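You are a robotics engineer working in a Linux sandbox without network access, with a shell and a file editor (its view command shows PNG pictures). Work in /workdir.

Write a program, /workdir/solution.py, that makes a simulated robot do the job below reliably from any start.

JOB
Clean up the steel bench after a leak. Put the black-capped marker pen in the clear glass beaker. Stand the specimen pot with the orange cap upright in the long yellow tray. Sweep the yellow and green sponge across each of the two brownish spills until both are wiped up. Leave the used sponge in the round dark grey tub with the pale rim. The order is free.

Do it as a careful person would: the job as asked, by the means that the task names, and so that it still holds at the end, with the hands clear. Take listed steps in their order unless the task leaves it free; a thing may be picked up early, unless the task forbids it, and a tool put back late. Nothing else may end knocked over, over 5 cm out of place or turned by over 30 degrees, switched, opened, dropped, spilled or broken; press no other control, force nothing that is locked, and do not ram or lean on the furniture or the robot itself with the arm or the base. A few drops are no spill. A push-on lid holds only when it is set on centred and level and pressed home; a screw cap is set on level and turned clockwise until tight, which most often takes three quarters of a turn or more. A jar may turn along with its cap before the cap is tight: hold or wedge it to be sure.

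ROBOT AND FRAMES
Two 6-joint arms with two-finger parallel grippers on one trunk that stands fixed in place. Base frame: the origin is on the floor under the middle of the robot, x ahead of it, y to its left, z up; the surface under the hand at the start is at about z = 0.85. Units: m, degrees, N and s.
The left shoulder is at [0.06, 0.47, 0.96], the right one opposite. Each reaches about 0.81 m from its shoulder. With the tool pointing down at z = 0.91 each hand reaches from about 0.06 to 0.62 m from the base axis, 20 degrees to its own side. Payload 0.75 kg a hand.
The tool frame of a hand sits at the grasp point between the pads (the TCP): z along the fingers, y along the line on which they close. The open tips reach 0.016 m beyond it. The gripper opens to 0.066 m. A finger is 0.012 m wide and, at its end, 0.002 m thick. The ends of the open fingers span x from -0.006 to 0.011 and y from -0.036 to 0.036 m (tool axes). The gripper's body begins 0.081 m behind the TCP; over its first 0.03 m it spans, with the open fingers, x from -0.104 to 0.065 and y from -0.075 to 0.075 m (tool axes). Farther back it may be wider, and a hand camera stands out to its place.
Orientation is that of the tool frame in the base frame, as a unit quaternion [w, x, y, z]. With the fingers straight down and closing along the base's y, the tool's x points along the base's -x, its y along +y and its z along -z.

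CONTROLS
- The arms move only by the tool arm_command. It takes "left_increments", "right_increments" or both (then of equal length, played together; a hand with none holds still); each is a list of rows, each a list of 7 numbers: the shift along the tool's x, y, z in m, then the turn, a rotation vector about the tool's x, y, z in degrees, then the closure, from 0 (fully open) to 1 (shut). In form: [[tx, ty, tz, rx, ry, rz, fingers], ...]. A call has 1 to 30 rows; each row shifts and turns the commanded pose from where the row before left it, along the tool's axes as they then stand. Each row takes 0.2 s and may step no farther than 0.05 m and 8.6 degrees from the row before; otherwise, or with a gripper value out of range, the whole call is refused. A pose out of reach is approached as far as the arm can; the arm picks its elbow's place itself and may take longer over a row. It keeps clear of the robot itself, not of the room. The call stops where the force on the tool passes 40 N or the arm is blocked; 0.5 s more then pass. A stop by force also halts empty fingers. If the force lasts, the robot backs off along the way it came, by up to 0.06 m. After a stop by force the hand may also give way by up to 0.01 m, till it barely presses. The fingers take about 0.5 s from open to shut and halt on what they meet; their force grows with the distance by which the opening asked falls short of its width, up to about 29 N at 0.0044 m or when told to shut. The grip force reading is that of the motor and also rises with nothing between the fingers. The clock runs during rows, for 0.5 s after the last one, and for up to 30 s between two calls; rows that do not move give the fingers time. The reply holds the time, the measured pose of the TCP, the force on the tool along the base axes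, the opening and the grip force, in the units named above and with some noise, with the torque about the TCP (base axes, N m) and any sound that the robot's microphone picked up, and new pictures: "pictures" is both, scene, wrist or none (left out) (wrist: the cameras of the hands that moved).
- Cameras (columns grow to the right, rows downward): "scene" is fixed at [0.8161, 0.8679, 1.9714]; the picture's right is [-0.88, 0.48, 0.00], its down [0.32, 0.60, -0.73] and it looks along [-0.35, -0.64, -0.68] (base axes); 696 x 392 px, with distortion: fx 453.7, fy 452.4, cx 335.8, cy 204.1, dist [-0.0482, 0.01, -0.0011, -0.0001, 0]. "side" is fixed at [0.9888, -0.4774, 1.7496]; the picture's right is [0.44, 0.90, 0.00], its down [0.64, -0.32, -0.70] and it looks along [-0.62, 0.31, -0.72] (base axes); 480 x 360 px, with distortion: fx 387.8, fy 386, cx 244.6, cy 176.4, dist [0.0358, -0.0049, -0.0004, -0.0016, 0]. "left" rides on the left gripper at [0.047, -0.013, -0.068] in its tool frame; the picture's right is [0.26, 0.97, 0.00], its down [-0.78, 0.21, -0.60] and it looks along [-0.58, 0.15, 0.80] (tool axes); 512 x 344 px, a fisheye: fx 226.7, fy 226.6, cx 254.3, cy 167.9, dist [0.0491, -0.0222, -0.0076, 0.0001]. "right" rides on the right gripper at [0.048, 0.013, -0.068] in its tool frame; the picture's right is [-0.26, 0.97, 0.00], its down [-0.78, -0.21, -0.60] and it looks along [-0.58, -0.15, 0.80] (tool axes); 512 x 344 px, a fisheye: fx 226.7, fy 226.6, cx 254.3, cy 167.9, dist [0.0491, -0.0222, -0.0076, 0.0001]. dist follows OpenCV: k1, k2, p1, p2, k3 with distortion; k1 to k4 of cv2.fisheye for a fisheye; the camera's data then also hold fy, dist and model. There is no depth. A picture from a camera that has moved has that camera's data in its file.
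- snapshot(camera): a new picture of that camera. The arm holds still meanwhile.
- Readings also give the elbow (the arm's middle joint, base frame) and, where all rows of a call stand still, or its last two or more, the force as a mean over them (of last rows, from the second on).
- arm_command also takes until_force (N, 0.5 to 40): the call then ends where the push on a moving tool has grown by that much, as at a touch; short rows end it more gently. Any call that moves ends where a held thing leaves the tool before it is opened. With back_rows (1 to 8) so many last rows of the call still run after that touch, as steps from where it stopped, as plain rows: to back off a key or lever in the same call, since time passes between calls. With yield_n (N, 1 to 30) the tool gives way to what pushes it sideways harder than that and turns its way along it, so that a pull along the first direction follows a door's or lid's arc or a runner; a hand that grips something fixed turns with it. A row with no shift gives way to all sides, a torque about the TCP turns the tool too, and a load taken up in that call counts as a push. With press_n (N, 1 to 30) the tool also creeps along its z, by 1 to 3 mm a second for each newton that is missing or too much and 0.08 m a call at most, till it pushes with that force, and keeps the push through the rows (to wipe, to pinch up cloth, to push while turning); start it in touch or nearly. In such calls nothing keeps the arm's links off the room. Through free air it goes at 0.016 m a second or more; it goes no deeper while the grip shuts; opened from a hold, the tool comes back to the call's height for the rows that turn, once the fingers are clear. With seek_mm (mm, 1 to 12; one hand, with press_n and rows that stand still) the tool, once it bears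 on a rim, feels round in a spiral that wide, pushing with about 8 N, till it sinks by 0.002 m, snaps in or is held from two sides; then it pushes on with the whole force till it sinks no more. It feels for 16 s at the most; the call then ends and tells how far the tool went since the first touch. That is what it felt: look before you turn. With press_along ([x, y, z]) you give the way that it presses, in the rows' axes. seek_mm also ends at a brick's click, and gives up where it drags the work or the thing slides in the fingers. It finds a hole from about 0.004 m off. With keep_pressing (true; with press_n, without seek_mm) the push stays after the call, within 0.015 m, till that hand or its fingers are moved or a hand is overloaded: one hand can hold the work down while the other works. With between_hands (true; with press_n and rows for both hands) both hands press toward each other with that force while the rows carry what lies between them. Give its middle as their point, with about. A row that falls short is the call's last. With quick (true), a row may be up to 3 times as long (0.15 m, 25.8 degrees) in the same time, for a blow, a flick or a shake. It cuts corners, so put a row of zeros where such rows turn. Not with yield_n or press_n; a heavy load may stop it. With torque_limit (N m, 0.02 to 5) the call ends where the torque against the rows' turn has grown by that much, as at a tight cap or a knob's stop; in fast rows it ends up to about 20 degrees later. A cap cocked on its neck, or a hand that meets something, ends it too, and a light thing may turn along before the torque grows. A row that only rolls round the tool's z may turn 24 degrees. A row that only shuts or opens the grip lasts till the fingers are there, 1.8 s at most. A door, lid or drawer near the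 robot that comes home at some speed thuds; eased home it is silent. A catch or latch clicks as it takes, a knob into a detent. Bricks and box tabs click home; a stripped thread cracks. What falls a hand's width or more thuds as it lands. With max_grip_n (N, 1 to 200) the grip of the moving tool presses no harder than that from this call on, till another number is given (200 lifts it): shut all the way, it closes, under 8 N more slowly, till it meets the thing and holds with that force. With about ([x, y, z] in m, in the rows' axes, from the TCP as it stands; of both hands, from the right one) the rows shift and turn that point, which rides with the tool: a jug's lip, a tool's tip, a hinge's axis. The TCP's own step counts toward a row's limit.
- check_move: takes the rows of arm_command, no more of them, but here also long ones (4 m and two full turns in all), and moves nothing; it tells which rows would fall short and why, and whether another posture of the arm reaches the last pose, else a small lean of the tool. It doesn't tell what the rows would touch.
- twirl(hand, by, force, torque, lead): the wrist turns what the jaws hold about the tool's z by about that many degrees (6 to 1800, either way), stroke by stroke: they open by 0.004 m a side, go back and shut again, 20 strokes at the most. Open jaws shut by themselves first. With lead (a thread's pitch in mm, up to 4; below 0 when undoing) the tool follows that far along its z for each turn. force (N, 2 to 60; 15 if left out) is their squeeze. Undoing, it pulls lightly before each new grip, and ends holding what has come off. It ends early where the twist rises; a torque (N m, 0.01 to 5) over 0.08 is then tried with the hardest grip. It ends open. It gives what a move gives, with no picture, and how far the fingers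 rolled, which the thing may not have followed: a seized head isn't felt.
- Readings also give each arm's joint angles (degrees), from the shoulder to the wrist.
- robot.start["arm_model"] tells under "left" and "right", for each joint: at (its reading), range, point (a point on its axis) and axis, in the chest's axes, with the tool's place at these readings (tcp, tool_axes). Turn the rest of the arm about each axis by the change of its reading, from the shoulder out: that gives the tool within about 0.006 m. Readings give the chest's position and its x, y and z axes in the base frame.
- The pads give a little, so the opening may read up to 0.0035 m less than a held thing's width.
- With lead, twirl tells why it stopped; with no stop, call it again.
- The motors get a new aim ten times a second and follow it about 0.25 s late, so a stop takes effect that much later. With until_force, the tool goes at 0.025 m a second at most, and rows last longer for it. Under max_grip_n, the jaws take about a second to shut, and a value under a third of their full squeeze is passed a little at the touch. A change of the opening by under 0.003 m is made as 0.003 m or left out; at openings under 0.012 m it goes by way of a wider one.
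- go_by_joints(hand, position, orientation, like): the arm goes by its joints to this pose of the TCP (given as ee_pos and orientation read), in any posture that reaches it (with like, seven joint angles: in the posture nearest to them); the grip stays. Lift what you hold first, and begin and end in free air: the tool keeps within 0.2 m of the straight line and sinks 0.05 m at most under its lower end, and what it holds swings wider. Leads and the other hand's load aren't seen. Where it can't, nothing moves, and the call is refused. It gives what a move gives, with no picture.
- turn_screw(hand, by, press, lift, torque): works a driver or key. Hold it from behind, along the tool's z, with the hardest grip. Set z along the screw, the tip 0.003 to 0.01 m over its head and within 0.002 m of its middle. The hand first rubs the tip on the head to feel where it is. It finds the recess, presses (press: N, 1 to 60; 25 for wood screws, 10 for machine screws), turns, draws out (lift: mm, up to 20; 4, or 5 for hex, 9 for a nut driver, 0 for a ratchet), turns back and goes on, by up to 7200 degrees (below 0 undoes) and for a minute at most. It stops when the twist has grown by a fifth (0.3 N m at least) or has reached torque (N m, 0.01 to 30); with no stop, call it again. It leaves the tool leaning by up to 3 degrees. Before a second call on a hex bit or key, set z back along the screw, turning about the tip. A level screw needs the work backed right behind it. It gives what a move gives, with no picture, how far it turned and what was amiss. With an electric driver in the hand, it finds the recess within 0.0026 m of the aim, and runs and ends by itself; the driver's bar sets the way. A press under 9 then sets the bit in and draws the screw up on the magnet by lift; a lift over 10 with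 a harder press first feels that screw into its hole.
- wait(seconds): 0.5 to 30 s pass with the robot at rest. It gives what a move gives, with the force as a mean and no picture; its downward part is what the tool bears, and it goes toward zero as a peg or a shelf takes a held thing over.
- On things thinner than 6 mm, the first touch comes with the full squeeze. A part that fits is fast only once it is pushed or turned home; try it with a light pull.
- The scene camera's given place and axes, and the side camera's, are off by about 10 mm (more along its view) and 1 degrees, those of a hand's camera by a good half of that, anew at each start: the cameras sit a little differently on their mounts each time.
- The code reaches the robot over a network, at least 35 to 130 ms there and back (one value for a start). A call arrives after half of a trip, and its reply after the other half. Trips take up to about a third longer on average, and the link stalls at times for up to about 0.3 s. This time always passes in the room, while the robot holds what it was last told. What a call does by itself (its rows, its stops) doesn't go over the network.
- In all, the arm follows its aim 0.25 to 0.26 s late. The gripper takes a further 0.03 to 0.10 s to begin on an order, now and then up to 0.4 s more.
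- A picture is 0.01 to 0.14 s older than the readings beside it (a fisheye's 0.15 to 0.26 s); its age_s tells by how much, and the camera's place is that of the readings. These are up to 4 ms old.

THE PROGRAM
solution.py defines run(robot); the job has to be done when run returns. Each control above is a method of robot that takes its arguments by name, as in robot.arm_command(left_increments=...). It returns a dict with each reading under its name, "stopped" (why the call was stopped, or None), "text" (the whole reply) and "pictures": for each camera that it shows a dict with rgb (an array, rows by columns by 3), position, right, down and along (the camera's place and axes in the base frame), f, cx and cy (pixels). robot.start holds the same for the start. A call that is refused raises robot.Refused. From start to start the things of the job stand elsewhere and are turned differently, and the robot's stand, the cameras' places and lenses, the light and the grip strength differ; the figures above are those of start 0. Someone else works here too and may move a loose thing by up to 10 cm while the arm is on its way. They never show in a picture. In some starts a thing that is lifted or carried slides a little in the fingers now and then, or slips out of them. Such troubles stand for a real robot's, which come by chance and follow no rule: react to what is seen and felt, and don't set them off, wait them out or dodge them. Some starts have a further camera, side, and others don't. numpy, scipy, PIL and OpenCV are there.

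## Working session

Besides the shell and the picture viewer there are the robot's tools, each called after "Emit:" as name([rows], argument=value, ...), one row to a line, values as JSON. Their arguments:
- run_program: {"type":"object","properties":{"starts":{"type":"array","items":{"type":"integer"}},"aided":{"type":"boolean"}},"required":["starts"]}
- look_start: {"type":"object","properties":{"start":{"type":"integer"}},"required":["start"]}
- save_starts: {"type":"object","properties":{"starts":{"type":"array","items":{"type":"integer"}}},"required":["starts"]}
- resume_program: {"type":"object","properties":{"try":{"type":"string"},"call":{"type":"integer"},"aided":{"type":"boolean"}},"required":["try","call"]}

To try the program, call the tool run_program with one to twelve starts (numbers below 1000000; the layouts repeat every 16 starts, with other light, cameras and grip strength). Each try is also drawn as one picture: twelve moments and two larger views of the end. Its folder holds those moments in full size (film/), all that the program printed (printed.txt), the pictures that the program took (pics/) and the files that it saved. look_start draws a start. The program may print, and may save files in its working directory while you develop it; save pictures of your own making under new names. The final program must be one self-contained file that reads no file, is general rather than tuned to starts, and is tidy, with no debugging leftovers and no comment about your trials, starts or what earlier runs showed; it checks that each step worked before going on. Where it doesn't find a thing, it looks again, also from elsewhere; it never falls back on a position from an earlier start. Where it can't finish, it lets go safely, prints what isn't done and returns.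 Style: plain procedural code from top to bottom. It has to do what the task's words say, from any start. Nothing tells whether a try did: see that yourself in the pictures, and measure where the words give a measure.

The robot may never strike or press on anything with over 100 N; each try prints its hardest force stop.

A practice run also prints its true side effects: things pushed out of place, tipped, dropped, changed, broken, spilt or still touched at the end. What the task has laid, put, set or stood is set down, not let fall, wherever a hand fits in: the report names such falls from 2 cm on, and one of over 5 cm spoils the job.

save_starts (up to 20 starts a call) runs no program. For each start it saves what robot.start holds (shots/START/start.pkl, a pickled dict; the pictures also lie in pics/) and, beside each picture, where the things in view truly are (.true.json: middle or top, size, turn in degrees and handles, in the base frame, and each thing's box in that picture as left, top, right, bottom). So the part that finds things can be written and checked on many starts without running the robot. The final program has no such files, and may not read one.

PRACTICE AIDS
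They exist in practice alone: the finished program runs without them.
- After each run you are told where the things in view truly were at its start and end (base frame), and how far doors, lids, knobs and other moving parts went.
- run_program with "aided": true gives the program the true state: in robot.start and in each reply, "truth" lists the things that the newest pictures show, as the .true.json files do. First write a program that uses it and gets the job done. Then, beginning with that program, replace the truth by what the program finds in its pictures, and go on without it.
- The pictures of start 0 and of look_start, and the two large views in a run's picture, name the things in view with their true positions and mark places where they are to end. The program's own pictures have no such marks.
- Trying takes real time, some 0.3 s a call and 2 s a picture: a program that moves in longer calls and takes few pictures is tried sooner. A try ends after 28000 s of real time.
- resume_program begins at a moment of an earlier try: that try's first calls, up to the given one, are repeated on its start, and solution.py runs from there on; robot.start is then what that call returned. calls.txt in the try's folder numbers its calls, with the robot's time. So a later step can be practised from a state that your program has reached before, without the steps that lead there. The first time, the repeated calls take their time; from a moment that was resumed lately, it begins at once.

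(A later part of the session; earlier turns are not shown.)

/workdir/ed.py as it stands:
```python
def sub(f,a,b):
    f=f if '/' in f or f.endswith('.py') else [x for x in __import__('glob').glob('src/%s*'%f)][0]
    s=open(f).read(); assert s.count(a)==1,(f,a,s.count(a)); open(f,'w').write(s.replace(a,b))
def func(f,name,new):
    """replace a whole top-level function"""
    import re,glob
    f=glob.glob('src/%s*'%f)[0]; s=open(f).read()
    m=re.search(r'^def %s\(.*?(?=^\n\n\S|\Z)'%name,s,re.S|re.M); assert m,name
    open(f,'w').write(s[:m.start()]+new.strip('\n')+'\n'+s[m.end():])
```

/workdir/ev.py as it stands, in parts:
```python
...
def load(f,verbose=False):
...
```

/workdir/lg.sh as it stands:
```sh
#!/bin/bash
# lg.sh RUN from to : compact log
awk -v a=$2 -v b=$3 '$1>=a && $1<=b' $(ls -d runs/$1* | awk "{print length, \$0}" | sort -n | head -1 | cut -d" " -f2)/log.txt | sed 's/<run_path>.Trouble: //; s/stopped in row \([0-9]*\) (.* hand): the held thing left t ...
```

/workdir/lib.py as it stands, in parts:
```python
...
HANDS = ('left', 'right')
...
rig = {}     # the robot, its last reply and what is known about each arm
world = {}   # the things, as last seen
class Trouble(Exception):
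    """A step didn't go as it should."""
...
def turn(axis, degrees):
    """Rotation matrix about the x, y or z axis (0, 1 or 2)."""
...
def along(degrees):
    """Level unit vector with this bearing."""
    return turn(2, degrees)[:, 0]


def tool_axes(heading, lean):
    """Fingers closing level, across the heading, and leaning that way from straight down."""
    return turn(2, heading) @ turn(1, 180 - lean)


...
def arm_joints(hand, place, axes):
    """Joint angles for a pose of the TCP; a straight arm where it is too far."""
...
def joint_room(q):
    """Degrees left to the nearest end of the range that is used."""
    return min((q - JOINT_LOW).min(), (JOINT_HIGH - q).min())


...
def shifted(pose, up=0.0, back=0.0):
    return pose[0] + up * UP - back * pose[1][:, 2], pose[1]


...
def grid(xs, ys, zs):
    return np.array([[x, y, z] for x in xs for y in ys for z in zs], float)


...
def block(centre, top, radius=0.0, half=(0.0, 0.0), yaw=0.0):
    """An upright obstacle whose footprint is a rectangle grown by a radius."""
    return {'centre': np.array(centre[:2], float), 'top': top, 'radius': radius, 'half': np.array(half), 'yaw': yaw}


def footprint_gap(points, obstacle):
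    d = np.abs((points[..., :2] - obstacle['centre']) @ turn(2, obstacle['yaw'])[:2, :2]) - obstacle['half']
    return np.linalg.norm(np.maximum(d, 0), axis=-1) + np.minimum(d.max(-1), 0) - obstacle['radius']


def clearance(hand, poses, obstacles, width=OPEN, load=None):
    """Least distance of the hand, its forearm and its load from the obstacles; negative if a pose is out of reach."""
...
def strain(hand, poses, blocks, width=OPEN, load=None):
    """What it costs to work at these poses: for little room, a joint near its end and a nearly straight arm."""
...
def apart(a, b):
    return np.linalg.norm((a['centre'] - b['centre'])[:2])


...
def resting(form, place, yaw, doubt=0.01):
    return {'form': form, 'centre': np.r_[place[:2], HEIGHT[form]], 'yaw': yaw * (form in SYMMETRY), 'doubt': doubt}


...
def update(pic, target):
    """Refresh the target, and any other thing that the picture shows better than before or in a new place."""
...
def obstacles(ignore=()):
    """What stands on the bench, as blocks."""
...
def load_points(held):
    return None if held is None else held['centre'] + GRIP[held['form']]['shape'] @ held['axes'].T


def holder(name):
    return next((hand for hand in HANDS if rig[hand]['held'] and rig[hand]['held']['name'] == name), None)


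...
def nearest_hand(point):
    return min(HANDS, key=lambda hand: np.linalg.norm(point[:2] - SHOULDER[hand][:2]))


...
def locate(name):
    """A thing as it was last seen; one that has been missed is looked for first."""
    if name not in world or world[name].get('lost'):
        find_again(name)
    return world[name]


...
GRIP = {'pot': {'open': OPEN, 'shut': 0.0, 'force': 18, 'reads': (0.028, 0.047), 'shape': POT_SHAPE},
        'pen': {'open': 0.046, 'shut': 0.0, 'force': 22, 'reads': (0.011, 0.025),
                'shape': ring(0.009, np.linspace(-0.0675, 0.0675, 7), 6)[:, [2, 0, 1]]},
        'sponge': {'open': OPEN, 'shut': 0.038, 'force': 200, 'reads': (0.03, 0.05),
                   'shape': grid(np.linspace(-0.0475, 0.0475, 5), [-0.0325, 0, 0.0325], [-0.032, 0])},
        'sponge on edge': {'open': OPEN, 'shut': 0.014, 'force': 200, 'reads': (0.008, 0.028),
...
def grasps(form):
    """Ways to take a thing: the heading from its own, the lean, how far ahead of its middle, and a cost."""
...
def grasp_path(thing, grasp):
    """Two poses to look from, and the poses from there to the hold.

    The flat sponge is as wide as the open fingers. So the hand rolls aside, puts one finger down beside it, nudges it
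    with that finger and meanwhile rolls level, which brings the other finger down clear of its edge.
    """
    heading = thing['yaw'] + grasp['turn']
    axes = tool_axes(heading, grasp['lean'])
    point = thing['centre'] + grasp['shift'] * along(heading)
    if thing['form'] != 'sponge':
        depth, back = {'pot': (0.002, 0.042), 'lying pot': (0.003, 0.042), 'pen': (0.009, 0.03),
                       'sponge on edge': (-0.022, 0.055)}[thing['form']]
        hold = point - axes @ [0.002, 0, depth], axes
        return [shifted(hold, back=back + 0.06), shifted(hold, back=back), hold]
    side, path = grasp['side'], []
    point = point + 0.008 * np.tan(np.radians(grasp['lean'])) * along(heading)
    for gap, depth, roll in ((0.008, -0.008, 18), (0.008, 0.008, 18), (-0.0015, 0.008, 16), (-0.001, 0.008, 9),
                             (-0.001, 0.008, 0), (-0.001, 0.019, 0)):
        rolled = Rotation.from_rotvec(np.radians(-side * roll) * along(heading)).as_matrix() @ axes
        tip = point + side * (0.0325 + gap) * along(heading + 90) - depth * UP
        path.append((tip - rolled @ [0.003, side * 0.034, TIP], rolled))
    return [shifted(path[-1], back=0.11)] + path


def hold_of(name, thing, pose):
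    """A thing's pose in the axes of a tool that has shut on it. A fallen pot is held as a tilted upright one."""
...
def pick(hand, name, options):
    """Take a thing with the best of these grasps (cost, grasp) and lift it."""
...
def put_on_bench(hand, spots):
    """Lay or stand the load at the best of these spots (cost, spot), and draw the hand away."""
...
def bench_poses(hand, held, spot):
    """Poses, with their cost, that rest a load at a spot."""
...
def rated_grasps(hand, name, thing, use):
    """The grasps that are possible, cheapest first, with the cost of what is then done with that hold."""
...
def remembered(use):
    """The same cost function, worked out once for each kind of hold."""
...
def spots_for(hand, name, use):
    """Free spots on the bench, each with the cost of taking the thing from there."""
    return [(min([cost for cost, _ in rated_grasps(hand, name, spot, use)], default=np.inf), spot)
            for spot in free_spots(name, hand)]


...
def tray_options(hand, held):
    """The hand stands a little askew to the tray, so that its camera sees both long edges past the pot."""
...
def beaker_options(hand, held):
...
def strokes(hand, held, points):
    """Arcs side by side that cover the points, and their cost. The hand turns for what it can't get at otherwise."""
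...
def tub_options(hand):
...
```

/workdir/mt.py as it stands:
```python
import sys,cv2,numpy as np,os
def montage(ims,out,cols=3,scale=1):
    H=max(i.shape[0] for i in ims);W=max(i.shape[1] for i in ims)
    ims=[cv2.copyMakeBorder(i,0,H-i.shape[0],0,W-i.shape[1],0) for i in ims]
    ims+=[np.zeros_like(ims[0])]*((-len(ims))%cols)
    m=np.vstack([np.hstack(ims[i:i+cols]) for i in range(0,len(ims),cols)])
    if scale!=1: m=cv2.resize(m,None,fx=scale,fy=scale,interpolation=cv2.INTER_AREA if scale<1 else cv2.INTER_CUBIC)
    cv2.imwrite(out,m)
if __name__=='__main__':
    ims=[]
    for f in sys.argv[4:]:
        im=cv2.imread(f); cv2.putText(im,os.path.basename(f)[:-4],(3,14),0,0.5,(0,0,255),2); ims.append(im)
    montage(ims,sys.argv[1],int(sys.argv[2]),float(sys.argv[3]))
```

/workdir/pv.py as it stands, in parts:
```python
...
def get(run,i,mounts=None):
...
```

View /workdir/v/a.png

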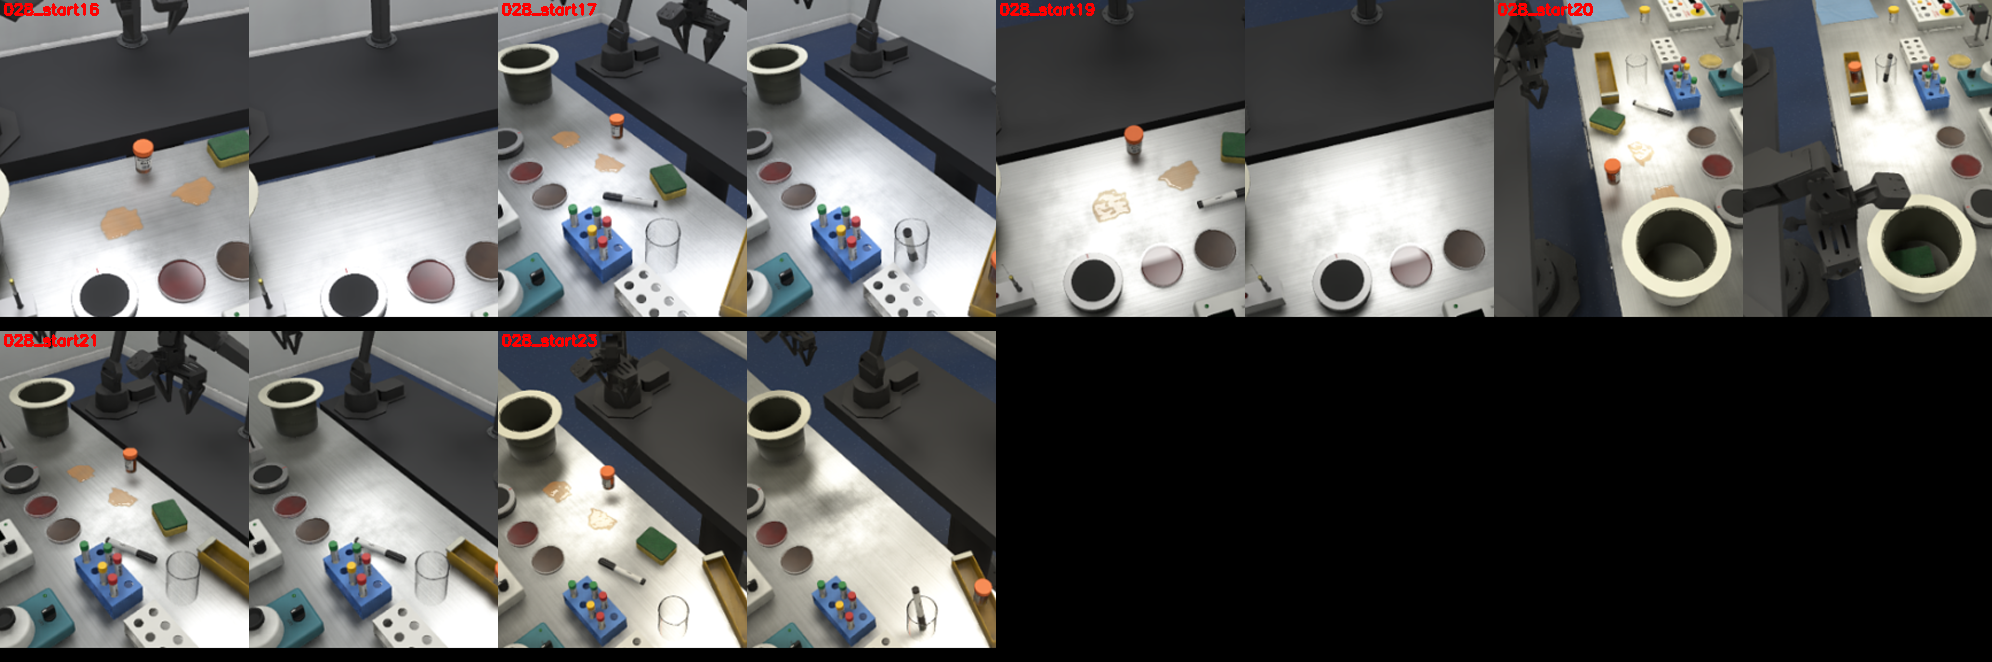

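```bash
cd /workdir && cat > t25.py <<'E'
import sys,numpy as np
from pv import get,rec,S
p=get('028_start21',17)
S.rig['shunned']=[]
print({n:(np.round(w['centre'],3).tolist(),round(w['yaw']),round(w['doubt'],4)) for n,w in S.world.items() if n in S.SURE})
import copy
def show(thing,tag):
    print(tag)
    blocks=S.obstacles(['pen'])
    for hand in ('left',):
        for g in S.grasps('pen'):
            path=S.grasp_path(thing,g)
            poses=path[:3]+path[-1:]
            q=np.array([S.arm_joints(hand,*p) for p in poses])
            cl=[S.clearance(hand,poses,[b],0.046) for b in blocks]
            print(g['turn'],g['lean'],g['shift'],'room %.0f'%S.joint_room(q),np.round(cl,3))
show(S.world['pen'],'est')
print([ (b['centre'],b['top'],b['radius'],b['half']) for b in S.obstacles(['pen'])])
E
python3 t25.py; ./lg.sh 0??_start5 30 200 | head -60; ls runs | tr '\n' ' '
```

```text
{'rack': ([0.539, 0.224, 0.9], 91, np.float64(0.0147)), 'tub': ([0.346, -0.466, 0.99], 0, np.float64(0.0313)), 'tray': ([0.292, 0.429, 0.883], 98, np.float64(0.0237)), 'beaker': ([0.421, 0.338, 0.945], 0, np.float64(0.0149)), 'pot': ([0.297, 0.429, 0.915], 0, np.float64(0.0118)), 'sponge': ([0.31, 0.156, 0.882], 74, np.float64(0.0226)), 'pen': ([0.452, 0.179, 0.859], 117, np.float64(0.0285))}
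est
0 -15 -0.05 room 19 [ 0.068  0.068  0.037  0.068  0.067 -0.012 -0.009  0.068  0.056  0.068]
0 -15 -0.02 room 22 [ 0.068  0.068  0.009  0.068  0.052 -0.006 -0.003  0.068  0.068  0.068]
0 -15 0.02 room 25 [ 0.068  0.041 -0.015  0.068  0.036 -0.     0.014  0.068  0.068  0.068]
0 0 -0.05 room 12 [ 0.082  0.082  0.064  0.082  0.082 -0.008 -0.011  0.082  0.046  0.082]
0 0 -0.02 room 14 [ 0.082  0.082  0.035  0.082  0.064 -0.008 -0.006  0.082  0.059  0.082]
0 0 0.02 room 16 [ 0.082  0.075  0.004  0.082  0.042 -0.008  0.008  0.082  0.077  0.082]
0 10 -0.05 room -29 [-1. -1. -1. -1. -1. -1. -1. -1. -1. -1.]
0 10 -0.02 room 2 [ 0.07   0.07   0.056  0.07   0.07  -0.009 -0.009  0.07   0.048  0.07 ]
0 10 0.02 room 13 [ 0.07   0.07   0.025  0.07   0.046 -0.014  0.003  0.07   0.065  0.07 ]
0 20 -0.05 room -29 [-1. -1. -1. -1. -1. -1. -1. -1. -1. -1.]
0 20 -0.02 room -29 [-1. -1. -1. -1. -1. -1. -1. -1. -1. -1.]
0 20 0.02 room -2 [-1. -1. -1. -1. -1. -1. -1. -1. -1. -1.]
0 30 -0.05 room -29 [-1. -1. -1. -1. -1. -1. -1. -1. -1. -1.]
0 30 -0.02 room -29 [-1. -1. -1. -1. -1. -1. -1. -1. -1. -1.]
0 30 0.02 room -29 [-1. -1. -1. -1. -1. -1. -1. -1. -1. -1.]
180 -15 -0.05 room 22 [ 0.068  0.068  0.03   0.068  0.04  -0.009  0.009  0.068  0.068  0.068]
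180 -15 -0.02 room 9 [ 0.068  0.068  0.059  0.068  0.051 -0.019  0.     0.068  0.058  0.068]
180 -15 0.02 room -29 [-1. -1. -1. -1. -1. -1. -1. -1. -1. -1.]
180 0 -0.05 room 41 [0.082 0.074 0.01  0.082 0.04  0.001 0.017 0.082 0.082 0.082]
180 0 -0.02 room 36 [ 0.082  0.082  0.039  0.082  0.043 -0.008  0.008  0.082  0.075  0.082]
180 0 0.02 room 23 [ 0.082  0.082  0.078  0.082  0.065 -0.008 -0.006  0.082  0.057  0.082]
180 10 -0.05 room 36 [ 0.07   0.058 -0.     0.07   0.041  0.008  0.022  0.07   0.07   0.07 ]
180 10 -0.02 room 39 [ 0.07   0.07   0.023  0.07   0.038 -0.004  0.011  0.07   0.07   0.07 ]
180 10 0.02 room 36 [ 0.07   0.07   0.061  0.07   0.058 -0.01  -0.003  0.07   0.064  0.07 ]
180 20 -0.05 room 25 [ 0.057  0.044 -0.01   0.057  0.042  0.015  0.026  0.057  0.057  0.057]
180 20 -0.02 room 27 [0.057 0.057 0.007 0.057 0.035 0.002 0.015 0.057 0.057 0.057]
180 20 0.02 room 30 [ 0.057  0.057  0.042  0.057  0.051 -0.004 -0.002  0.057  0.057  0.057]
180 30 -0.05 room 16 [ 0.042  0.035 -0.02   0.042  0.041  0.023  0.03   0.042  0.042  0.042]
180 30 -0.02 room 17 [ 0.042  0.042 -0.004  0.042  0.033  0.009  0.018  0.042  0.042  0.042]
180 30 0.02 room 18 [ 0.042  0.042  0.019  0.042  0.042 -0.005 -0.     0.042  0.042  0.042]
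[(array([ 0.3457, -0.4656]), 0.99, 0.108, array([0, 0])), (array([0.2924, 0.4292]), 0.892, 0, array([0.122, 0.028])), (array([0.4211, 0.3381]), 0.945, 0.038, array([0, 0])), (array([0.2968, 0.4293]), 0.925, 0.021, array([0, 0])), (array([0.3101, 0.1561]), 0.882, 0, array([0.048, 0.033])), (array([0.5386, 0.2238]), 0.957, 0, array([0.028, 0.065])), (array([0.9986, 0.2238]), 0.9, 0, array([0.5, 1.5])), (array([ 0.9786, -0.2562]), 0.885, 0, array([0.5 , 0.09])), (array([1.0986, 0.2238]), 1.0, 0, array([0.5, 1.5])), (array([ 1.0186, -0.8562]), 1.2, 0, array([0.5, 0.5]))]
 31.4 update sponge [0.302,0.156,0.879] yaw 75 sup 1.00 view 0.88 tcp [0.303,0.155,0.892] hl [-106,20] (p6)
 35.7 update sponge [0.301,0.155,0.880] yaw 75 sup 1.00 view 0.89 tcp [0.3,0.156,0.887] hl [-106,20] (p7)
 39.6 update sponge [0.299,0.156,0.880] yaw 74 sup 1.00 view 0.86 tcp [0.298,0.155,0.876] hl [-105,20] (p8)
 43.1 fingers left (0.038,200) 0.039 6.8
 45.4 lifted tcp [0.298,0.155,0.923] w 0.039 g 6.5 F [-1.0 z 0.911 top 0.928 [[40,-32,-24],[42,31,-25],[-43,33,-25],[-45,-31,-25],[-2,0,-12]
 45.4 go left [0.305,0.148,0.922] hl [-88,20]
 47.1 chose (array([0.305 ,0.148,0.877]),array([[-0.039, 0.999, 0.014],
 54.9 lower True at [0.306,0.147,0.873] goal [0.305,0.148,0.852] F [2.4,-2.2,12.6]
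 54.9 RELEASE bench
 57.9 fingers left (0.066,) 0.065 0.0
 60.1 clings False (p10)
 60.1 truly z 0.866 top 0.882 [[-30,-33,-88],[59,-29,-76],[56,31,-102],[-33,27,-102],[13,-1,-89]]
 60.1 BACK tcp [0.302,0.166,0.955] w 0.065 g 0.1 F [-1.2 z 0.866 top 0.882 [[-30,-33,-88],[59,-29,-76],[56,31,-102],[-33,27,-102],[13,-1,-89
 60.1 CYCLE 1 sponge [([0.302,0.153,0.866],None)]
 60.1 PICK left sponge [0.305,0.148,0.882] yaw -87 1.3
 62.0 fingers left (0.066,) 0.065 0.0
 62.0 go left [0.308,0.145,0.989] hl [-87,0]
 63.5 chose {'turn': 0,'lean': 0,'shift': 0,'side': -1,'cost': 1.333} cost 1.3
 64.6 update sponge [0.306,0.152,0.879] yaw -83 sup 1.00 view 0.96 tcp [0.309,0.144,1.002] hl [-87,1] (p11)
 70.5 update sponge [0.302,0.149,0.883] yaw -84 sup 1.00 view 1.00 tcp [0.292,0.147,0.912] hl [-83,-0] (p12)
 75.1 update sponge [0.302,0.148,0.883] yaw -84 sup 1.00 view 1.00 tcp [0.289,0.144,0.917] hl [-84,0] (p13)
 79.5 update sponge [0.302,0.148,0.884] yaw -84 sup 1.00 view 0.99 tcp [0.289,0.145,0.900] hl [-84,-0] (p14)
 84.0 update sponge [0.304,0.148,0.884] yaw -83 sup 1.00 view 0.95 tcp [0.299,0.145,0.901] hl [-84,-0] (p15)
 88.6 update sponge [0.306,0.149,0.882] yaw -82 sup 1.00 view 0.95 tcp [0.305,0.145,0.897] hl [-83,-0] (p16)
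 93.3 update sponge [0.309,0.149,0.881] yaw -82 sup 1.00 view 0.89 tcp [0.310,0.146,0.890] hl [-82,0] (p17)
 97.5 update sponge [0.311,0.149,0.882] yaw -82 sup 1.00 view 0.85 tcp [0.312,0.147,0.878] hl [-82,-0] (p18)
 101.1 fingers left (0.038,200) 0.039 7.4
 103.4 lifted tcp [0.313,0.148,0.923] w 0.039 g 6.3 F [-0.2,z 0.910 top 0.928 [[-47,-31,-27],[38,-34,-27],[41,29,-27],[-45,32,-26],[-3,-1,-1
 103.4 go left [0.275,0.148,0.921] hl [-91,-0]
 104.9 chose (array([0.275 ,0.148,0.876]),array([[ 0.019, 0.999, 0. ],
 104.9 RELEASE air
 107.2 fingers left (0.066,) 0.066 0.0
 109.3 clings False (p20)
 109.3 truly z 0.866 top 0.882 [[39,-31,-165],[43,29,-165],[-47,33,-165],[-50,-26,-165],[-4,1,-152]]
 109.3 BACK tcp [0.274,0.151,1.018] w 0.066 g 0.0 F [-0. z 0.866 top 0.882 [[39,-31,-165],[43,29,-165],[-47,33,-165],[-50,-26,-165],[-4,1,-1
 109.3 CYCLE 2 sponge [([0.276,0.155,0.866],None)]
 109.3 PICK left sponge [0.275,0.150,0.882] yaw -91 0.5
 111.3 fingers left (0.066,) 0.066 0.1
 111.3 go left [0.274,0.203,0.975] hl [-91,28]
 113.0 chose {'turn': 0,'lean': 28,'shift': 0,'side': 1,'cost': 0.533} cost 0.5
 114.1 update sponge [0.277,0.156,0.877] yaw -93 sup 1.00 view 1.00 tcp [0.273,0.203,0.980] hl [-91,28] (p21)
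 119.4 update sponge [0.274,0.156,0.878] yaw -93 sup 1.00 view 0.75 tcp [0.290,0.155,0.910] hl [-93,29] (p22)
 123.6 update sponge [0.274,0.155,0.878] yaw -93 sup 0.98 view 0.82 tcp [0.287,0.156,0.895] hl [-94,29] (p23)
 127.3 update sponge [0.273,0.155,0.878] yaw -94 sup 1.00 view 0.82 tcp [0.277,0.156,0.894] hl [-94,29] (p24)
 131.6 update sponge [0.272,0.155,0.879] yaw -93 sup 1.00 view 0.94 tcp [0.274,0.157,0.891] hl [-94,28] (p25)
 135.7 update sponge [0.270,0.154,0.880] yaw -94 sup 1.00 view 0.90 tcp [0.269,0.156,0.887] hl [-93,28] (p26)
 139.7 update sponge [0.268,0.155,0.880] yaw -94 sup 0.87 view 0.86 tcp [0.267,0.155,0.877] hl [-94,28] (p27)
 143.1 fingers left (0.038,200) 0.039 7.4
 145.4 lifted tcp [0.266,0.154,0.922] w 0.039 g 5.8 F [-1. z 0.910 top 0.928 [[42,-32,-25],[44,32,-25],[-42,34,-25],[-44,-29,-26],[0,1,-13]]
 145.4 go left [0.275,0.150,0.922] hl [-91,28]
 146.7 chose (array([0.275 ,0.150,0.877]),array([[ 0.017 , 0.999,-0.009 ],
 155.3 lower True at [0.276,0.147,0.871] goal [0.275,0.150,0.852] F [3.5,-1.7,15]
 155.3 RELEASE bench
 158.5 fingers left (0.066,) 0.065 0.1
 160.6 clings False (p29)
 160.6 truly z 0.866 top 0.882 [[-20,-31,-72],[70,-25,-72],[66,35,-72],[-23,29,-98],[24,2,-85]]
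 160.6 BACK tcp [0.272,0.174,0.951] w 0.065 g 0.0 F [0.0 z 0.866 top 0.882 [[-20,-31,-72],[70,-25,-72],[66,35,-72],[-23,29,-98],[24,2,-85]]
 160.6 CYCLE 3 sponge [([0.274,0.151,0.866],None)]
 160.6 PICK left sponge [0.276,0.147,0.882] yaw -90 0.7
 162.5 fingers left (0.066,) 0.065 0.2
002_start0 003_start1 003_start2 003_start3 004_start4 005_start1 005_start10 005_start13 005_start18 005_start6 006_start0 007_start0 008_start0 009_start0 010_start0 011_start0 012_start1 012_start2 012_start3 012_start4 013_start0 014_start0 015_start1 015_start12 015_start3 015_start4 015_start6 015_start9 016_start4 017_start4 018_start3 019_start12 020_start6 021_start12 021_start14 021_start5 021_start6 021_start7 021_start8 022_start0 022_start1 022_start10 022_start3 022_start4 022_start5 022_start7 022_start8 023_start10 023_start11 023_start15 023_start4 024_start1 024_start11 024_start5 025_start1 025_start11 025_start3 025_start5 026_start11 026_start12 026_start3 026_start7 027_start18 027_start22 027_start25 027_start28 027_start29 027_start30 028_start16 028_start17 028_start19 028_start20 028_start21 028_start23 
```

```bash
cd /workdir && cat t15.py; cat build.sh ed.py; python3 - <<'E'
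import json,glob,numpy as np
for s in range(16):
    T={}
    for f in glob.glob('shots/%d/pics/*.true.json'%s):
        d=json.load(open(f)); d=d if isinstance(d,list) else d.get('things',d)
        for t in d: T[t['name']]=t
    p=np.array(T['specimen pot']['centre'][:2])
    def rel(n): 
        t=T[n]; return np.round(np.array(t.get('centre',t.get('top'))[:2])-p,3).tolist(), t.get('yaw')
    print(s,p,'pen',rel('marker pen'),'beaker',rel('lab beaker')[0],'tray',rel('drip tray'),'sponge',rel('sponge')[0],'tub',rel('waste tub')[0])
E
```

```text
import os; os.environ['OMP_NUM_THREADS']='1'
import pickle,json,sys,time,numpy as np,lib as S
import multiprocessing as mp
def setup(s):
    T={}
    for cam in ('left','right','side','scene'):
        f='shots/%d/pics/000_%s.true.json'%(s,cam)
        if os.path.exists(f):
            for t in json.load(open(f))['things']: T[t['name']]=t
    st=pickle.load(open('shots/%d/start.pkl'%s,'rb'))
    S.world.clear(); W=S.world
    for n,k in (('pen','marker pen'),('beaker','lab beaker'),('pot','specimen pot'),('tray','drip tray'),('tub','waste tub')):
        W[n]=S.resting(n,np.array(T[k].get('centre',T[k].get('top'))),T[k]['yaw'])
    c=np.array(T['sponge']['corners']); W['sponge']=S.resting('sponge',np.array(T['sponge']['centre']),S.bearing(c[1]-c[0]) if np.linalg.norm((c[1]-c[0])[:2])>0.08 else S.bearing(c[2]-c[1]))
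    W['rack']=S.resting('rack',W['pot']['centre']+[0.28,0.3,0],90)
    W['spills']=S.find_spills([S.read_picture(p) for k,p in st['pictures'].items() if k not in S.HANDS])
    W['front']=min(W[n]['centre'][0] for n in S.THINGS)+0.02
    return W
def job(s):
    W=setup(s); out='%2d'%s
    W['pot']=S.resting('pot',W['tray']['centre'],0)
    for filled in (False,True):
        W['beaker']['filled']=W['pen']['away']=filled
        out+=' | '
        for h in S.HANDS:
            r=S.rated_grasps(h,'sponge',W['sponge'],lambda h,held:0); out+=' %s %.1f'%(h[0],r[0][0] if r else np.inf)
        for sp in W['spills']:
            h=S.nearest_hand(sp['points'].mean(0)); c=[]
            t=time.time()
            for lean in (0,20,36):
                th=S.resting('sponge',[0.4,0],0); held=S.hold_of('sponge',th,S.grasp_path(th,dict(turn=0,lean=lean,shift=0,side=1))[-1])
                a,cost=S.strokes(h,held,sp['points'][::3]); c.append('%d:%.1f'%(len(a),cost))
            out+=' %s%s %s'%(h[0],sp['points'].mean(0).round(2).tolist() if not filled else '',','.join(c))
    W['beaker']['filled']=W['pen']['away']=False; W['sponge']['away']=True
    r=S.rated_grasps('left','pen',W['pen'],S.remembered(lambda h,held:min(o[0] for o in S.beaker_options(h,held))))
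    return out+' | pen %.1f'%(r[0][0] if r else np.inf)
if __name__=='__main__':
    with mp.Pool(2) as P:
        for o in P.imap(job,range(16)): print(o)
#!/bin/bash
cd /workdir; python3 - "$@" <<'P'
import glob,sys
parts=[open(f).read().strip('\n') for f in sorted(glob.glob('src/*.py'))]
open('lib.py','w').write('\n\n\n'.join(parts)+'\n')
open('solution.py','w').write('\n\n\n'.join(parts+[open(f).read().strip('\n') for f in sys.argv[1:]])+'\n')
P
def sub(f,a,b):
    f=f if '/' in f or f.endswith('.py') else [x for x in __import__('glob').glob('src/%s*'%f)][0]
    s=open(f).read(); assert s.count(a)==1,(f,a,s.count(a)); open(f,'w').write(s.replace(a,b))
def func(f,name,new):
    """replace a whole top-level function"""
    import re,glob
    f=glob.glob('src/%s*'%f)[0]; s=open(f).read()
    m=re.search(r'^def %s\(.*?(?=^\n\n\S|\Z)'%name,s,re.S|re.M); assert m,name
    open(f,'w').write(s[:m.start()]+new.strip('\n')+'\n'+s[m.end():])
0 [ 0.305 -0.13 ] pen ([0.107, 0.277], 177.0) beaker [0.142, 0.428] tray ([-0.009, 0.494], -81.0) sponge [0.017, 0.199] tub [0.088, -0.384]
1 [ 0.355 -0.08 ] pen ([0.134, 0.232], -51.0) beaker [0.187, 0.408] tray ([0.069, 0.545], 25.0) sponge [0.025, 0.249] tub [0.085, -0.384]
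2 [ 0.355 -0.08 ] pen ([0.133, 0.168], -178.0) beaker [0.168, 0.305] tray ([0.04, 0.507], -107.0) sponge [0.031, 0.289] tub [0.063, -0.406]
3 [ 0.255 -0.08 ] pen ([0.176, 0.162], 92.0) beaker [0.119, 0.366] tray ([0.074, 0.568], 95.0) sponge [0.072, 0.236] tub [0.07, -0.396]
4 [ 0.405 -0.13 ] pen ([0.169, 0.243], -39.0) beaker [0.15, 0.393] tray ([0.05, 0.423], 87.0) sponge [0.02, 0.214] tub [0.083, -0.281]
5 [ 0.255 -0.08 ] pen ([0.187, 0.255], 114.0) beaker [0.165, 0.415] tray ([0.042, 0.487], 95.0) sponge [0.049, 0.235] tub [0.08, -0.391]
6 [ 0.255 -0.08 ] pen ([0.164, 0.242], -92.0) beaker [0.118, 0.385] tray ([0.044, 0.553], 144.0) sponge [0.037, 0.215] tub [0.069, -0.318]
7 [0.62 0.58] pen ([-0.109, -0.509], -70.0) beaker [-0.102, -0.308] tray ([-0.258, -0.264], 68.0) sponge [-0.224, -0.503] tub [-0.19, -1.052]
8 [0.57 0.63] pen ([-0.111, -0.555], -7.0) beaker [-0.137, -0.405] tray ([-0.182, -0.212], -112.0) sponge [-0.267, -0.436] tub [-0.185, -1.115]
9 [ 0.255 -0.03 ] pen ([0.147, 0.272], 96.0) beaker [0.159, 0.452] tray ([0.001, 0.511], -99.0) sponge [0.052, 0.25] tub [0.073, -0.395]
10 [0.52 0.63] pen ([-0.062, -0.579], -179.0) beaker [-0.234, -0.398] tray ([-0.21, -0.267], 16.0) sponge [-0.21, -0.505] tub [-0.187, -1.204]
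11 [ 0.255 -0.08 ] pen ([0.125, 0.21], -88.0) beaker [0.129, 0.501] tray ([0.031, 0.49], 88.0) sponge [-0.013, 0.133] tub [0.081, -0.455]
12 [ 0.305 -0.03 ] pen ([0.089, 0.234], 90.0) beaker [0.17, 0.3] tray ([0.048, 0.564], -74.0) sponge [0.009, 0.306] tub [0.078, -0.392]
13 [0.355 0.02 ] pen ([0.168, 0.274], 35.0) beaker [0.155, 0.405] tray ([0.05, 0.472], -94.0) sponge [0.008, 0.266] tub [0.053, -0.351]
14 [ 0.255 -0.08 ] pen ([0.158, 0.209], -68.0) beaker [0.176, 0.504] tray ([0.027, 0.475], 76.0) sponge [0.011, 0.205] tub [0.076, -0.449]
15 [ 0.255 -0.08 ] pen ([0.17, 0.18], -91.0) beaker [0.13, 0.334] tray ([0.073, 0.491], 18.0) sponge [0.07, 0.236] tub [0.078, -0.397]
```

```bash
cd /workdir && cat > gen.py <<'E'
import numpy as np, lib as S
SZ={'tub':(0.108,(0,0)),'tray':(0,(0.12,0.028)),'beaker':(0.037,(0,0)),'pot':(0.021,(0,0)),'pen':(0.009,(0.06,0)),'sponge':(0,(0.048,0.033))}
def outline(n,t):
    r,h=SZ[n]
    pts=S.grid(np.linspace(-h[0],h[0],9),np.linspace(-h[1],h[1],3),[0])@S.turn(2,t['yaw']).T+t['centre']
    return pts,r
def gap(n,t,W,skip=()):
    pts,r=outline(n,t); g=1
    for m in SZ:
        if m!=n and m in W and m not in skip:
            g=min(g,S.footprint_gap(pts,S.block(W[m]['centre'],0,SZ[m][0],SZ[m][1],W[m]['yaw'])).min()-r)
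    g=min(g,S.footprint_gap(pts,S.block(W['rack']['centre'],0,0,(0.037,0.074))).min()-r)
    return g
def layout(rng,margin=0.015):
    W=S.world; W.clear(); U=rng.uniform
    p=np.array([rng.choice([0.255,0.255,0.305,0.355,0.405]),rng.choice([-0.13,-0.08,-0.08,-0.03,0.02])])
    W['pot']=S.resting('pot',p,0); W['rack']=S.resting('rack',p+[0.28,0.3],90)
    W['tub']=S.resting('tub',p+[U(0.05,0.09),U(-0.46,-0.28)],0)
    for n,x,y in (('tray',(-0.01,0.075),(0.42,0.57)),('sponge',(-0.015,0.075),(0.13,0.31)),('beaker',(0.115,0.19),(0.3,0.51)),('pen',(0.085,0.19),(0.16,0.28))):
        for _ in range(200):
            t=S.resting(n,p+[U(*x),U(*y)],U(-180,180))
            if gap(n,t,W)>margin and outline(n,t)[0][:,0].min()>p[0]-0.055: break
        else: return layout(rng,margin)
        W[n]=t
    a=np.linspace(0,6.28,60); disc=np.vstack([np.c_[r*np.cos(a),r*np.sin(a)] for r in (0.01,0.025,0.04)])
    W['spills']=[{'points':p+c+disc,'left':p+c+disc} for c in ([0.095,0.08],[0.12,-0.085])]
    W['front']=min(W[n]['centre'][0] for n in S.THINGS)+0.02
    return W
def nudge(rng,name,margin=0.008):
    W=S.world
    for _ in range(200):
        t=dict(W[name]); t['centre']=t['centre']+rng.uniform(0.04,0.1)*S.along(rng.uniform(0,360))
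        if gap(name,t,W)>margin and W['rack']['centre'][0]-0.33<t['centre'][0]<W['rack']['centre'][0]-0.04: W[name]=t; return
def noise(rng,s):
    for n in S.THINGS:
        S.world[n]['centre']=S.world[n]['centre']+np.r_[rng.normal(0,s,2),0]
        S.world[n]['yaw']+=rng.normal(0,300*s)
E
cat > t26.py <<'E'
import os; os.environ['OMP_NUM_THREADS']='1'
import numpy as np,lib as S,gen,sys,multiprocessing as mp
from scipy.spatial.transform import Rotation
def room(hand,thing,t,lean,shift,roll=0,skew=0,width=0.046):
    heading=thing['yaw']+t
    point=thing['centre']+shift*S.along(heading)
    a0=S.tool_axes(heading+skew,lean); axes=Rotation.from_rotvec(np.radians(roll)*S.along(heading+skew)).as_matrix()@a0
    hold=point-axes@[0.002,0,0.009],axes
    poses=[S.shifted((hold[0],a0),back=0.09),S.shifted(hold,back=0.03),hold]
    if S.joint_room(np.array([S.arm_joints(hand,*p) for p in poses]))<2: return -1
    return S.clearance(hand,poses,S.obstacles(['pen']),width)
def job(s):
    rng=np.random.default_rng(s); W=gen.layout(rng)
    if s%2: gen.nudge(rng,'pen')
    W['pot']=S.resting('pot',W['tray']['centre'],0); W['sponge']['away']=True
    th=W['pen']; out=[]
    for leans,shifts,rolls,skews in (((-15,0,10,20,30),(-0.05,-0.02,0.02),(0,),(0,)),
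                                     ((-25,-15,0,10,20,30,40),(-0.055,-0.04,-0.02,0,0.02,0.04,0.055),(0,),(0,)),
                                     ((-15,0,10,20,30),(-0.05,-0.02,0.02),(-12,0,12),(0,)),
                                     ((-15,0,10,20,30),(-0.05,-0.02,0.02),(0,),(-25,0,25)),
                                     ((-15,0,10,20,30),(-0.05,-0.02,0.02,0.05),(-12,0,12),(-25,0,25)),
                                     ((-15,0,10,20,30),(-0.05,-0.02,0.02),(-20,0,20),(0,)),):
        if out and out[0]>0.02: out.append(out[0]); continue
        out.append(max(room(h,th,t,l,sh,r,k) for h in S.HANDS for t in (0,180) for l in leans for sh in shifts for r in rolls for k in skews))
    return out
if __name__=='__main__':
    with mp.Pool(2) as P: R=np.array(P.map(job,range(600)))
    for k,tag in enumerate(('as laid','moved')):
        r=R[k::2]
        for th in (0.004,0.01,0.016): print(tag,'share with room <',th,np.round((r<th).mean(0),3))
E
time python3 t26.py
```

```text
as laid share with room < 0.004 [0.08  0.06  0.05  0.02  0.003 0.047]
as laid share with room < 0.01 [0.107 0.09  0.057 0.027 0.003 0.05 ]
as laid share with room < 0.016 [0.167 0.143 0.073 0.037 0.007 0.053]
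moved share with room < 0.004 [0.163 0.123 0.087 0.08  0.04  0.08 ]
moved share with room < 0.01 [0.23  0.187 0.11  0.107 0.057 0.09 ]
moved share with room < 0.016 [0.267 0.22  0.18  0.15  0.087 0.12 ]
real	0m39.899s
user	1m16.913s
sys	0m0.057s
```

```bash
cd /workdir && cat > t26.py <<'E'
import os; os.environ['OMP_NUM_THREADS']='1'
import numpy as np,lib as S,gen,sys,multiprocessing as mp
from scipy.spatial.transform import Rotation
def room(hand,thing,t,lean,shift,roll=0,skew=0,width=0.046):
    heading=thing['yaw']+t
    point=thing['centre']+shift*S.along(heading)
    a0=S.tool_axes(heading+skew,lean); axes=Rotation.from_rotvec(np.radians(roll)*S.along(heading+skew)).as_matrix()@a0
    hold=point-axes@[0.002,0,0.009],axes
    poses=[S.shifted((hold[0],a0),back=0.09),S.shifted(hold,back=0.03),hold]
    if S.joint_room(np.array([S.arm_joints(hand,*p) for p in poses]))<2: return -1
    B=S.obstacles(['pen'])
    pen=point+(np.linspace(-0.06,0.06,7)[:,None]-shift)*S.along(heading+skew)
    free=min(S.footprint_gap(pen,b).min() for b in B)-0.009
    if skew and free<0: return -1
    return S.clearance(hand,poses,B,width)
def job(s):
    rng=np.random.default_rng(s); W=gen.layout(rng)
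    if s%2: gen.nudge(rng,'pen')
    W['pot']=S.resting('pot',W['tray']['centre'],0); W['sponge']['away']=True
    th=W['pen']; out=[]
    L=(-15,0,10,20,30); H=(-0.05,-0.02,0.02,0.05)
    for leans,shifts,rolls,skews in ((L,(-0.05,-0.02,0.02),(0,),(0,)),
                                     (L,H,(0,),(-25,0,25)),
                                     (L,H,(0,),(-30,-15,0,15,30)),
                                     ((-15,0,15,30,42),H,(0,),(-35,-18,0,18,35)),
                                     (L,H,(-12,0,12),(-25,0,25)),
                                     ((-15,0,15,30,42),H,(-14,0,14),(-30,-15,0,15,30)),
                                     (L,H,(-20,0,20),(0,)),):
        if out and out[0]>0.02: out.append(out[0]); continue
        out.append(max(room(h,th,t,l,sh,r,k) for h in S.HANDS for t in (0,180) for l in leans for sh in shifts for r in rolls for k in skews))
    return out
if __name__=='__main__':
    with mp.Pool(2) as P: R=np.array(P.map(job,range(600)))
    for k,tag in enumerate(('as laid','moved')):
        r=R[k::2]
        for th in (0.004,0.01,0.016): print(tag,'share with room <',th,np.round((r<th).mean(0),3))
    for s in np.where(R[:,5]<0.004)[0]:
        rng=np.random.default_rng(s); W=gen.layout(rng)
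        if s%2: gen.nudge(rng,'pen')
        print(s,'pen-rack',(W['pen']['centre']-W['rack']['centre'])[:2].round(3),round(W['pen']['yaw']),'beaker',(W['beaker']['centre']-W['pen']['centre'])[:2].round(3),W['pen']['centre'][:2].round(2),R[s].round(3))
E
time python3 t26.py
```

```text
as laid share with room < 0.004 [0.08  0.017 0.01  0.    0.007 0.    0.047]
as laid share with room < 0.01 [0.107 0.023 0.017 0.01  0.007 0.    0.047]
as laid share with room < 0.016 [0.167 0.047 0.04  0.02  0.007 0.003 0.05 ]
moved share with room < 0.004 [0.163 0.1   0.09  0.073 0.057 0.05  0.08 ]
moved share with room < 0.01 [0.23  0.133 0.133 0.1   0.063 0.057 0.09 ]
moved share with room < 0.016 [0.267 0.177 0.16  0.133 0.1   0.087 0.11 ]
71 pen-rack [-0.054 -0.152] 71 beaker [-0.066  0.182] [0.63 0.07] [-1. -1. -1. -1. -1. -1. -1.]
121 pen-rack [-0.057 -0.041] -89 beaker [-0.038  0.129] [0.48 0.23] [-0.018 -0.017 -0.015 -0.01  -0.011 -0.009 -0.01 ]
179 pen-rack [-0.065 -0.109] 83 beaker [-0.055  0.111] [0.62 0.21] [-1.    -0.003 -0.002 -0.001  0.002  0.003 -1.   ]
245 pen-rack [-0.059 -0.141] -88 beaker [-0.05   0.173] [0.63 0.08] [-1.    -1.    -1.    -1.    -1.    -0.009 -1.   ]
253 pen-rack [-0.059 -0.102] 95 beaker [-0.054  0.28 ] [0.53 0.12] [-0.018 -0.018 -0.015 -0.017 -0.007 -0.006 -0.004]
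273 pen-rack [-0.051 -0.124] -53 beaker [-0.075  0.134] [0.48 0.05] [-0.008 -0.008 -0.008 -0.008 -0.003 -0.004 -0.002]
297 pen-rack [-0.064 -0.128] -84 beaker [-0.07   0.148] [0.47 0.04] [-0.009 -0.008 -0.007 -0.002 -0.003  0.002 -0.002]
397 pen-rack [-0.069 -0.085] -45 beaker [-0.092  0.098] [0.62 0.14] [-0.01  -0.01  -0.01  -0.011 -0.008 -0.009 -0.006]
415 pen-rack [-0.062 -0.09 ] -85 beaker [-0.075  0.146] [0.47 0.18] [-0.012 -0.007 -0.006 -0.003 -0.003 -0.001 -0.002]
423 pen-rack [-0.048 -0.106] 130 beaker [-0.044  0.118] [0.54 0.11] [-0.011 -0.008 -0.008 -0.008  0.002  0.001  0.005]
451 pen-rack [-0.065 -0.079] 140 beaker [-0.085  0.091] [0.57 0.14] [-0.005 -0.005 -0.005 -0.01  -0.005 -0.01  -0.005]
463 pen-rack [-0.056 -0.204] -91 beaker [-0.048  0.225] [0.58 0.12] [-0.018 -0.015 -0.014 -0.011 -0.011 -0.009 -0.014]
535 pen-rack [-0.043 -0.206] -78 beaker [-0.054  0.239] [0.49 0.11] [-0.02  -0.02  -0.02  -0.02  -0.016 -0.015 -0.013]
555 pen-rack [-0.066 -0.034] 91 beaker [-0.029  0.135] [0.52 0.19] [-0.019 -0.011 -0.007 -0.002 -0.002  0.001 -0.001]
571 pen-rack [-0.076 -0.085] -34 beaker [-0.089  0.091] [0.61 0.19] [-0.002 -0.002 -0.002 -0.002 -0.001 -0.001  0.001]
real	1m14.499s
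user	2m25.598s
sys	0m0.072s
```

```bash
cd /workdir && cat > e1.py <<'E'
from ed import *
func('80','grasps','''
def grasps(form, askew):
    """Ways to take a thing: the heading from its own, the lean, how far ahead of its middle, and a cost.

    In a tight place the pen may be taken askew; the shutting fingers then turn it.
    """
    if form == 'pot':
        return [{'turn': t, 'lean': lean, 'cost': abs(lean - 15) / 15}
                for t in range(0, 360, 15) for lean in (5, 15, 25, 35, 45)]
    if form == 'lying pot':
        return [{'turn': 180 * (lean < 0), 'lean': lean, 'cost': 0.0} for lean in (-35, -25, -15, 35, 45)]
    if form == 'pen':
        return [{'turn': t, 'lean': lean, 'shift': shift, 'skew': skew, 'cost': abs(lean - 25) / 15 + t / 180 + abs(skew) / 6}
                for t in (0, 180) for lean in (-15, 0, 10, 20, 30, 40) for shift in (-0.05, -0.02, 0.02, 0.05)
                for skew in ((0, -17, 17, -33, 33) if askew else (0,))]
    return [{'turn': t, 'lean': lean, 'side': side, 'cost': abs(lean - 20) / 15}
            for t in (0, 180) for lean in (0, 10, 20, 28, 36) for side in (-1, 1)]
''')
sub('80','''    axes = tool_axes(heading, grasp['lean'])
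    point = thing['centre'] + grasp['shift'] * along(heading)
''','''    axes = tool_axes(heading + grasp.get('skew', 0), grasp['lean'])
    point = thing['centre'] + grasp.get('shift', 0) * along(heading)
''')
func('80','rated_grasps','''
def possible_grasps(hand, name, thing, askew=False):
    """The grasps for which there is room, as their cost, the grasp and the hold that it gives."""
    blocks, width, possible = obstacles([name]), GRIP[thing['form']]['open'], []
    for grasp in grasps(thing['form'], askew):
        path = grasp_path(thing, grasp)
        cost = grasp['cost'] + strain(hand, path[:3] + path[-1:], blocks, width)
        held = hold_of(name, thing, path[-1])
        if cost < np.inf and not (grasp.get('skew') and clearance(hand, path[-1:], blocks, width, load_points(held)) < 0):
            possible.append((cost, grasp, held))
    return possible


def rated(hand, possible, use):
    """These grasps, cheapest first, with the cost of what is then done with that hold."""
    options = [(cost + use(hand, held), grasp) for cost, grasp, held in possible]
    return sorted([option for option in options if option[0] < np.inf], key=lambda option: option[0])
''')
sub('80','''    return [(min([cost for cost, _ in rated_grasps(hand, name, spot, use)], default=np.inf), spot)
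''','''    return [(min([cost for cost, _ in rated(hand, possible_grasps(hand, name, spot), use)], default=np.inf), spot)
''')
func('80','take','''
def best_relay(hand, name, use, limit):
    """The cheapest way, under the limit, to move a thing to a spot from which this hand takes it well. Or None."""
    possible, relay = {carrier: possible_grasps(carrier, name, world[name], True) for carrier in HANDS}, None
    for after, spot in sorted(spots_for(hand, name, use), key=lambda option: option[0]):
        for carrier in HANDS:
            cheap = [option for option in possible[carrier] if option[0] + after < limit]
            first = rated(carrier, cheap, remembered(lambda h, held: min(cost for cost, _ in bench_poses(h, held, spot))))
            if first and first[0][0] + after < limit:
                limit, relay = first[0][0] + after, (carrier, first, spot)
    return relay


def take(hand, name, use):
    """Have a thing in this hand, in a hold that suits its use, and return that hold.

    If the thing lies badly for that, either hand first moves it to a better spot.
    """
    use, other = remembered(use), holder(name)
    if other == hand and use(hand, rig[hand]['held']) < 25:
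        return rig[hand]['held']
    if other:
        put_on_bench(other, spots_for(hand, name, use))
    for moves_left in (2, 1, 0):
        direct = rated(hand, possible_grasps(hand, name, locate(name)), use)
        cost = direct[0][0] if direct else np.inf
        relay = best_relay(hand, name, use, cost - 6) if moves_left and cost > 8 else None
        if relay is None:
            break
        carrier, first, spot = relay
        pick(carrier, name, first)
        put_on_bench(carrier, [(0, spot)])
    if not direct:
        world[name]['lost'] = True
        raise Trouble('no way to take the %s' % name)
    pick(hand, name, direct)
    return rig[hand]['held']
''')
sub('80',"'force': 22, 'reads': (0.011, 0.025)","'force': 22, 'reads': (0.011, 0.03)")
E
python3 e1.py && ./build.sh debug.py && cat > t27.py <<'E'
import os; os.environ['OMP_NUM_THREADS']='1'
import numpy as np,lib as S,gen,sys,time,multiprocessing as mp
def plan(hand,name,use):
    use=S.remembered(use); W=S.world
    d=S.rated(hand,S.possible_grasps(hand,name,W[name]),use); c=d[0][0] if d else np.inf
    r=S.best_relay(hand,name,use,c-6) if c>8 else None
    if r: return r[1][0][0],'relay %s %.1f sk %s'%(r[0][0],r[1][0][0],r[1][0][1].get('skew'))
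    return c,'direct %.1f'%c
def job(s):
    t0=time.time()
    rng=np.random.default_rng(s); W=gen.layout(rng)
    for h in S.HANDS: S.rig[h]={'held':None}
    out={}
    out['pot']=plan('left','pot',lambda h,held:min(o[0] for o in S.tray_options(h,held)))
    W['pot']=S.resting('pot',W['tray']['centre'],0)
    wipe_first=S.apart(W['sponge'],W['beaker'])<0.18
    W['sponge']['away']=wipe_first
    out['pen']=plan('left','pen',lambda h,held:min(o[0] for o in S.beaker_options(h,held)))
    W['sponge']['away']=False
    if not wipe_first: W['pen'].update(away=True,lost=True)
    for h in S.HANDS:
        mine=[sp for sp in W['spills'] if S.nearest_hand(sp['points'].mean(0))==h]
        if mine:
            out['sponge']=plan(h,'sponge',lambda h,held:sum(S.strokes(h,held,sp['left'][::3])[1] for sp in mine)); break
    W['sponge']['away']=True
    c=min(o[0] for o in S.tub_options('right')); out['tub']=(c,'%.1f'%c)
    return s,out,time.time()-t0
if __name__=='__main__':
    with mp.Pool(2) as P:
        R=P.map(job,range(int(sys.argv[1]),int(sys.argv[2])),1)
    for s,o,t in R:
        if max(v[0] for v in o.values())>12: print(s,{k:v[1] for k,v in o.items() if v[0]>12})
    print('time',np.mean([r[2] for r in R]),max(r[2] for r in R))
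    for k in R[0][1]: print(k,'relay share',np.mean([o[k][1].startswith('relay') for _,o,_ in R]),'inf',np.mean([o[k][0]==np.inf for _,o,_ in R]))
    print('skewed',np.mean([o['pen'][1].startswith('relay') and not o['pen'][1].endswith('sk 0') for _,o,_ in R]))
E
time python3 t27.py 0 120
```

```text
22 {'pen': 'direct 13.3'}
26 {'pen': 'relay l 12.9 sk 33'}
35 {'sponge': 'direct inf'}
38 {'pen': 'direct 12.1'}
44 {'pen': 'relay l 12.2 sk -33'}
71 {'pen': 'relay l 16.5 sk 33'}
75 {'sponge': 'direct inf'}
95 {'sponge': 'direct inf'}
time 1.6216070195039114 4.231768846511841
pot relay share 0.0 inf 0.0
pen relay share 0.16666666666666666 inf 0.0
sponge relay share 0.35 inf 0.025
tub relay share 0.0 inf 0.0
skewed 0.10833333333333334
real	1m38.778s
user	3m14.047s
sys	0m0.090s
```

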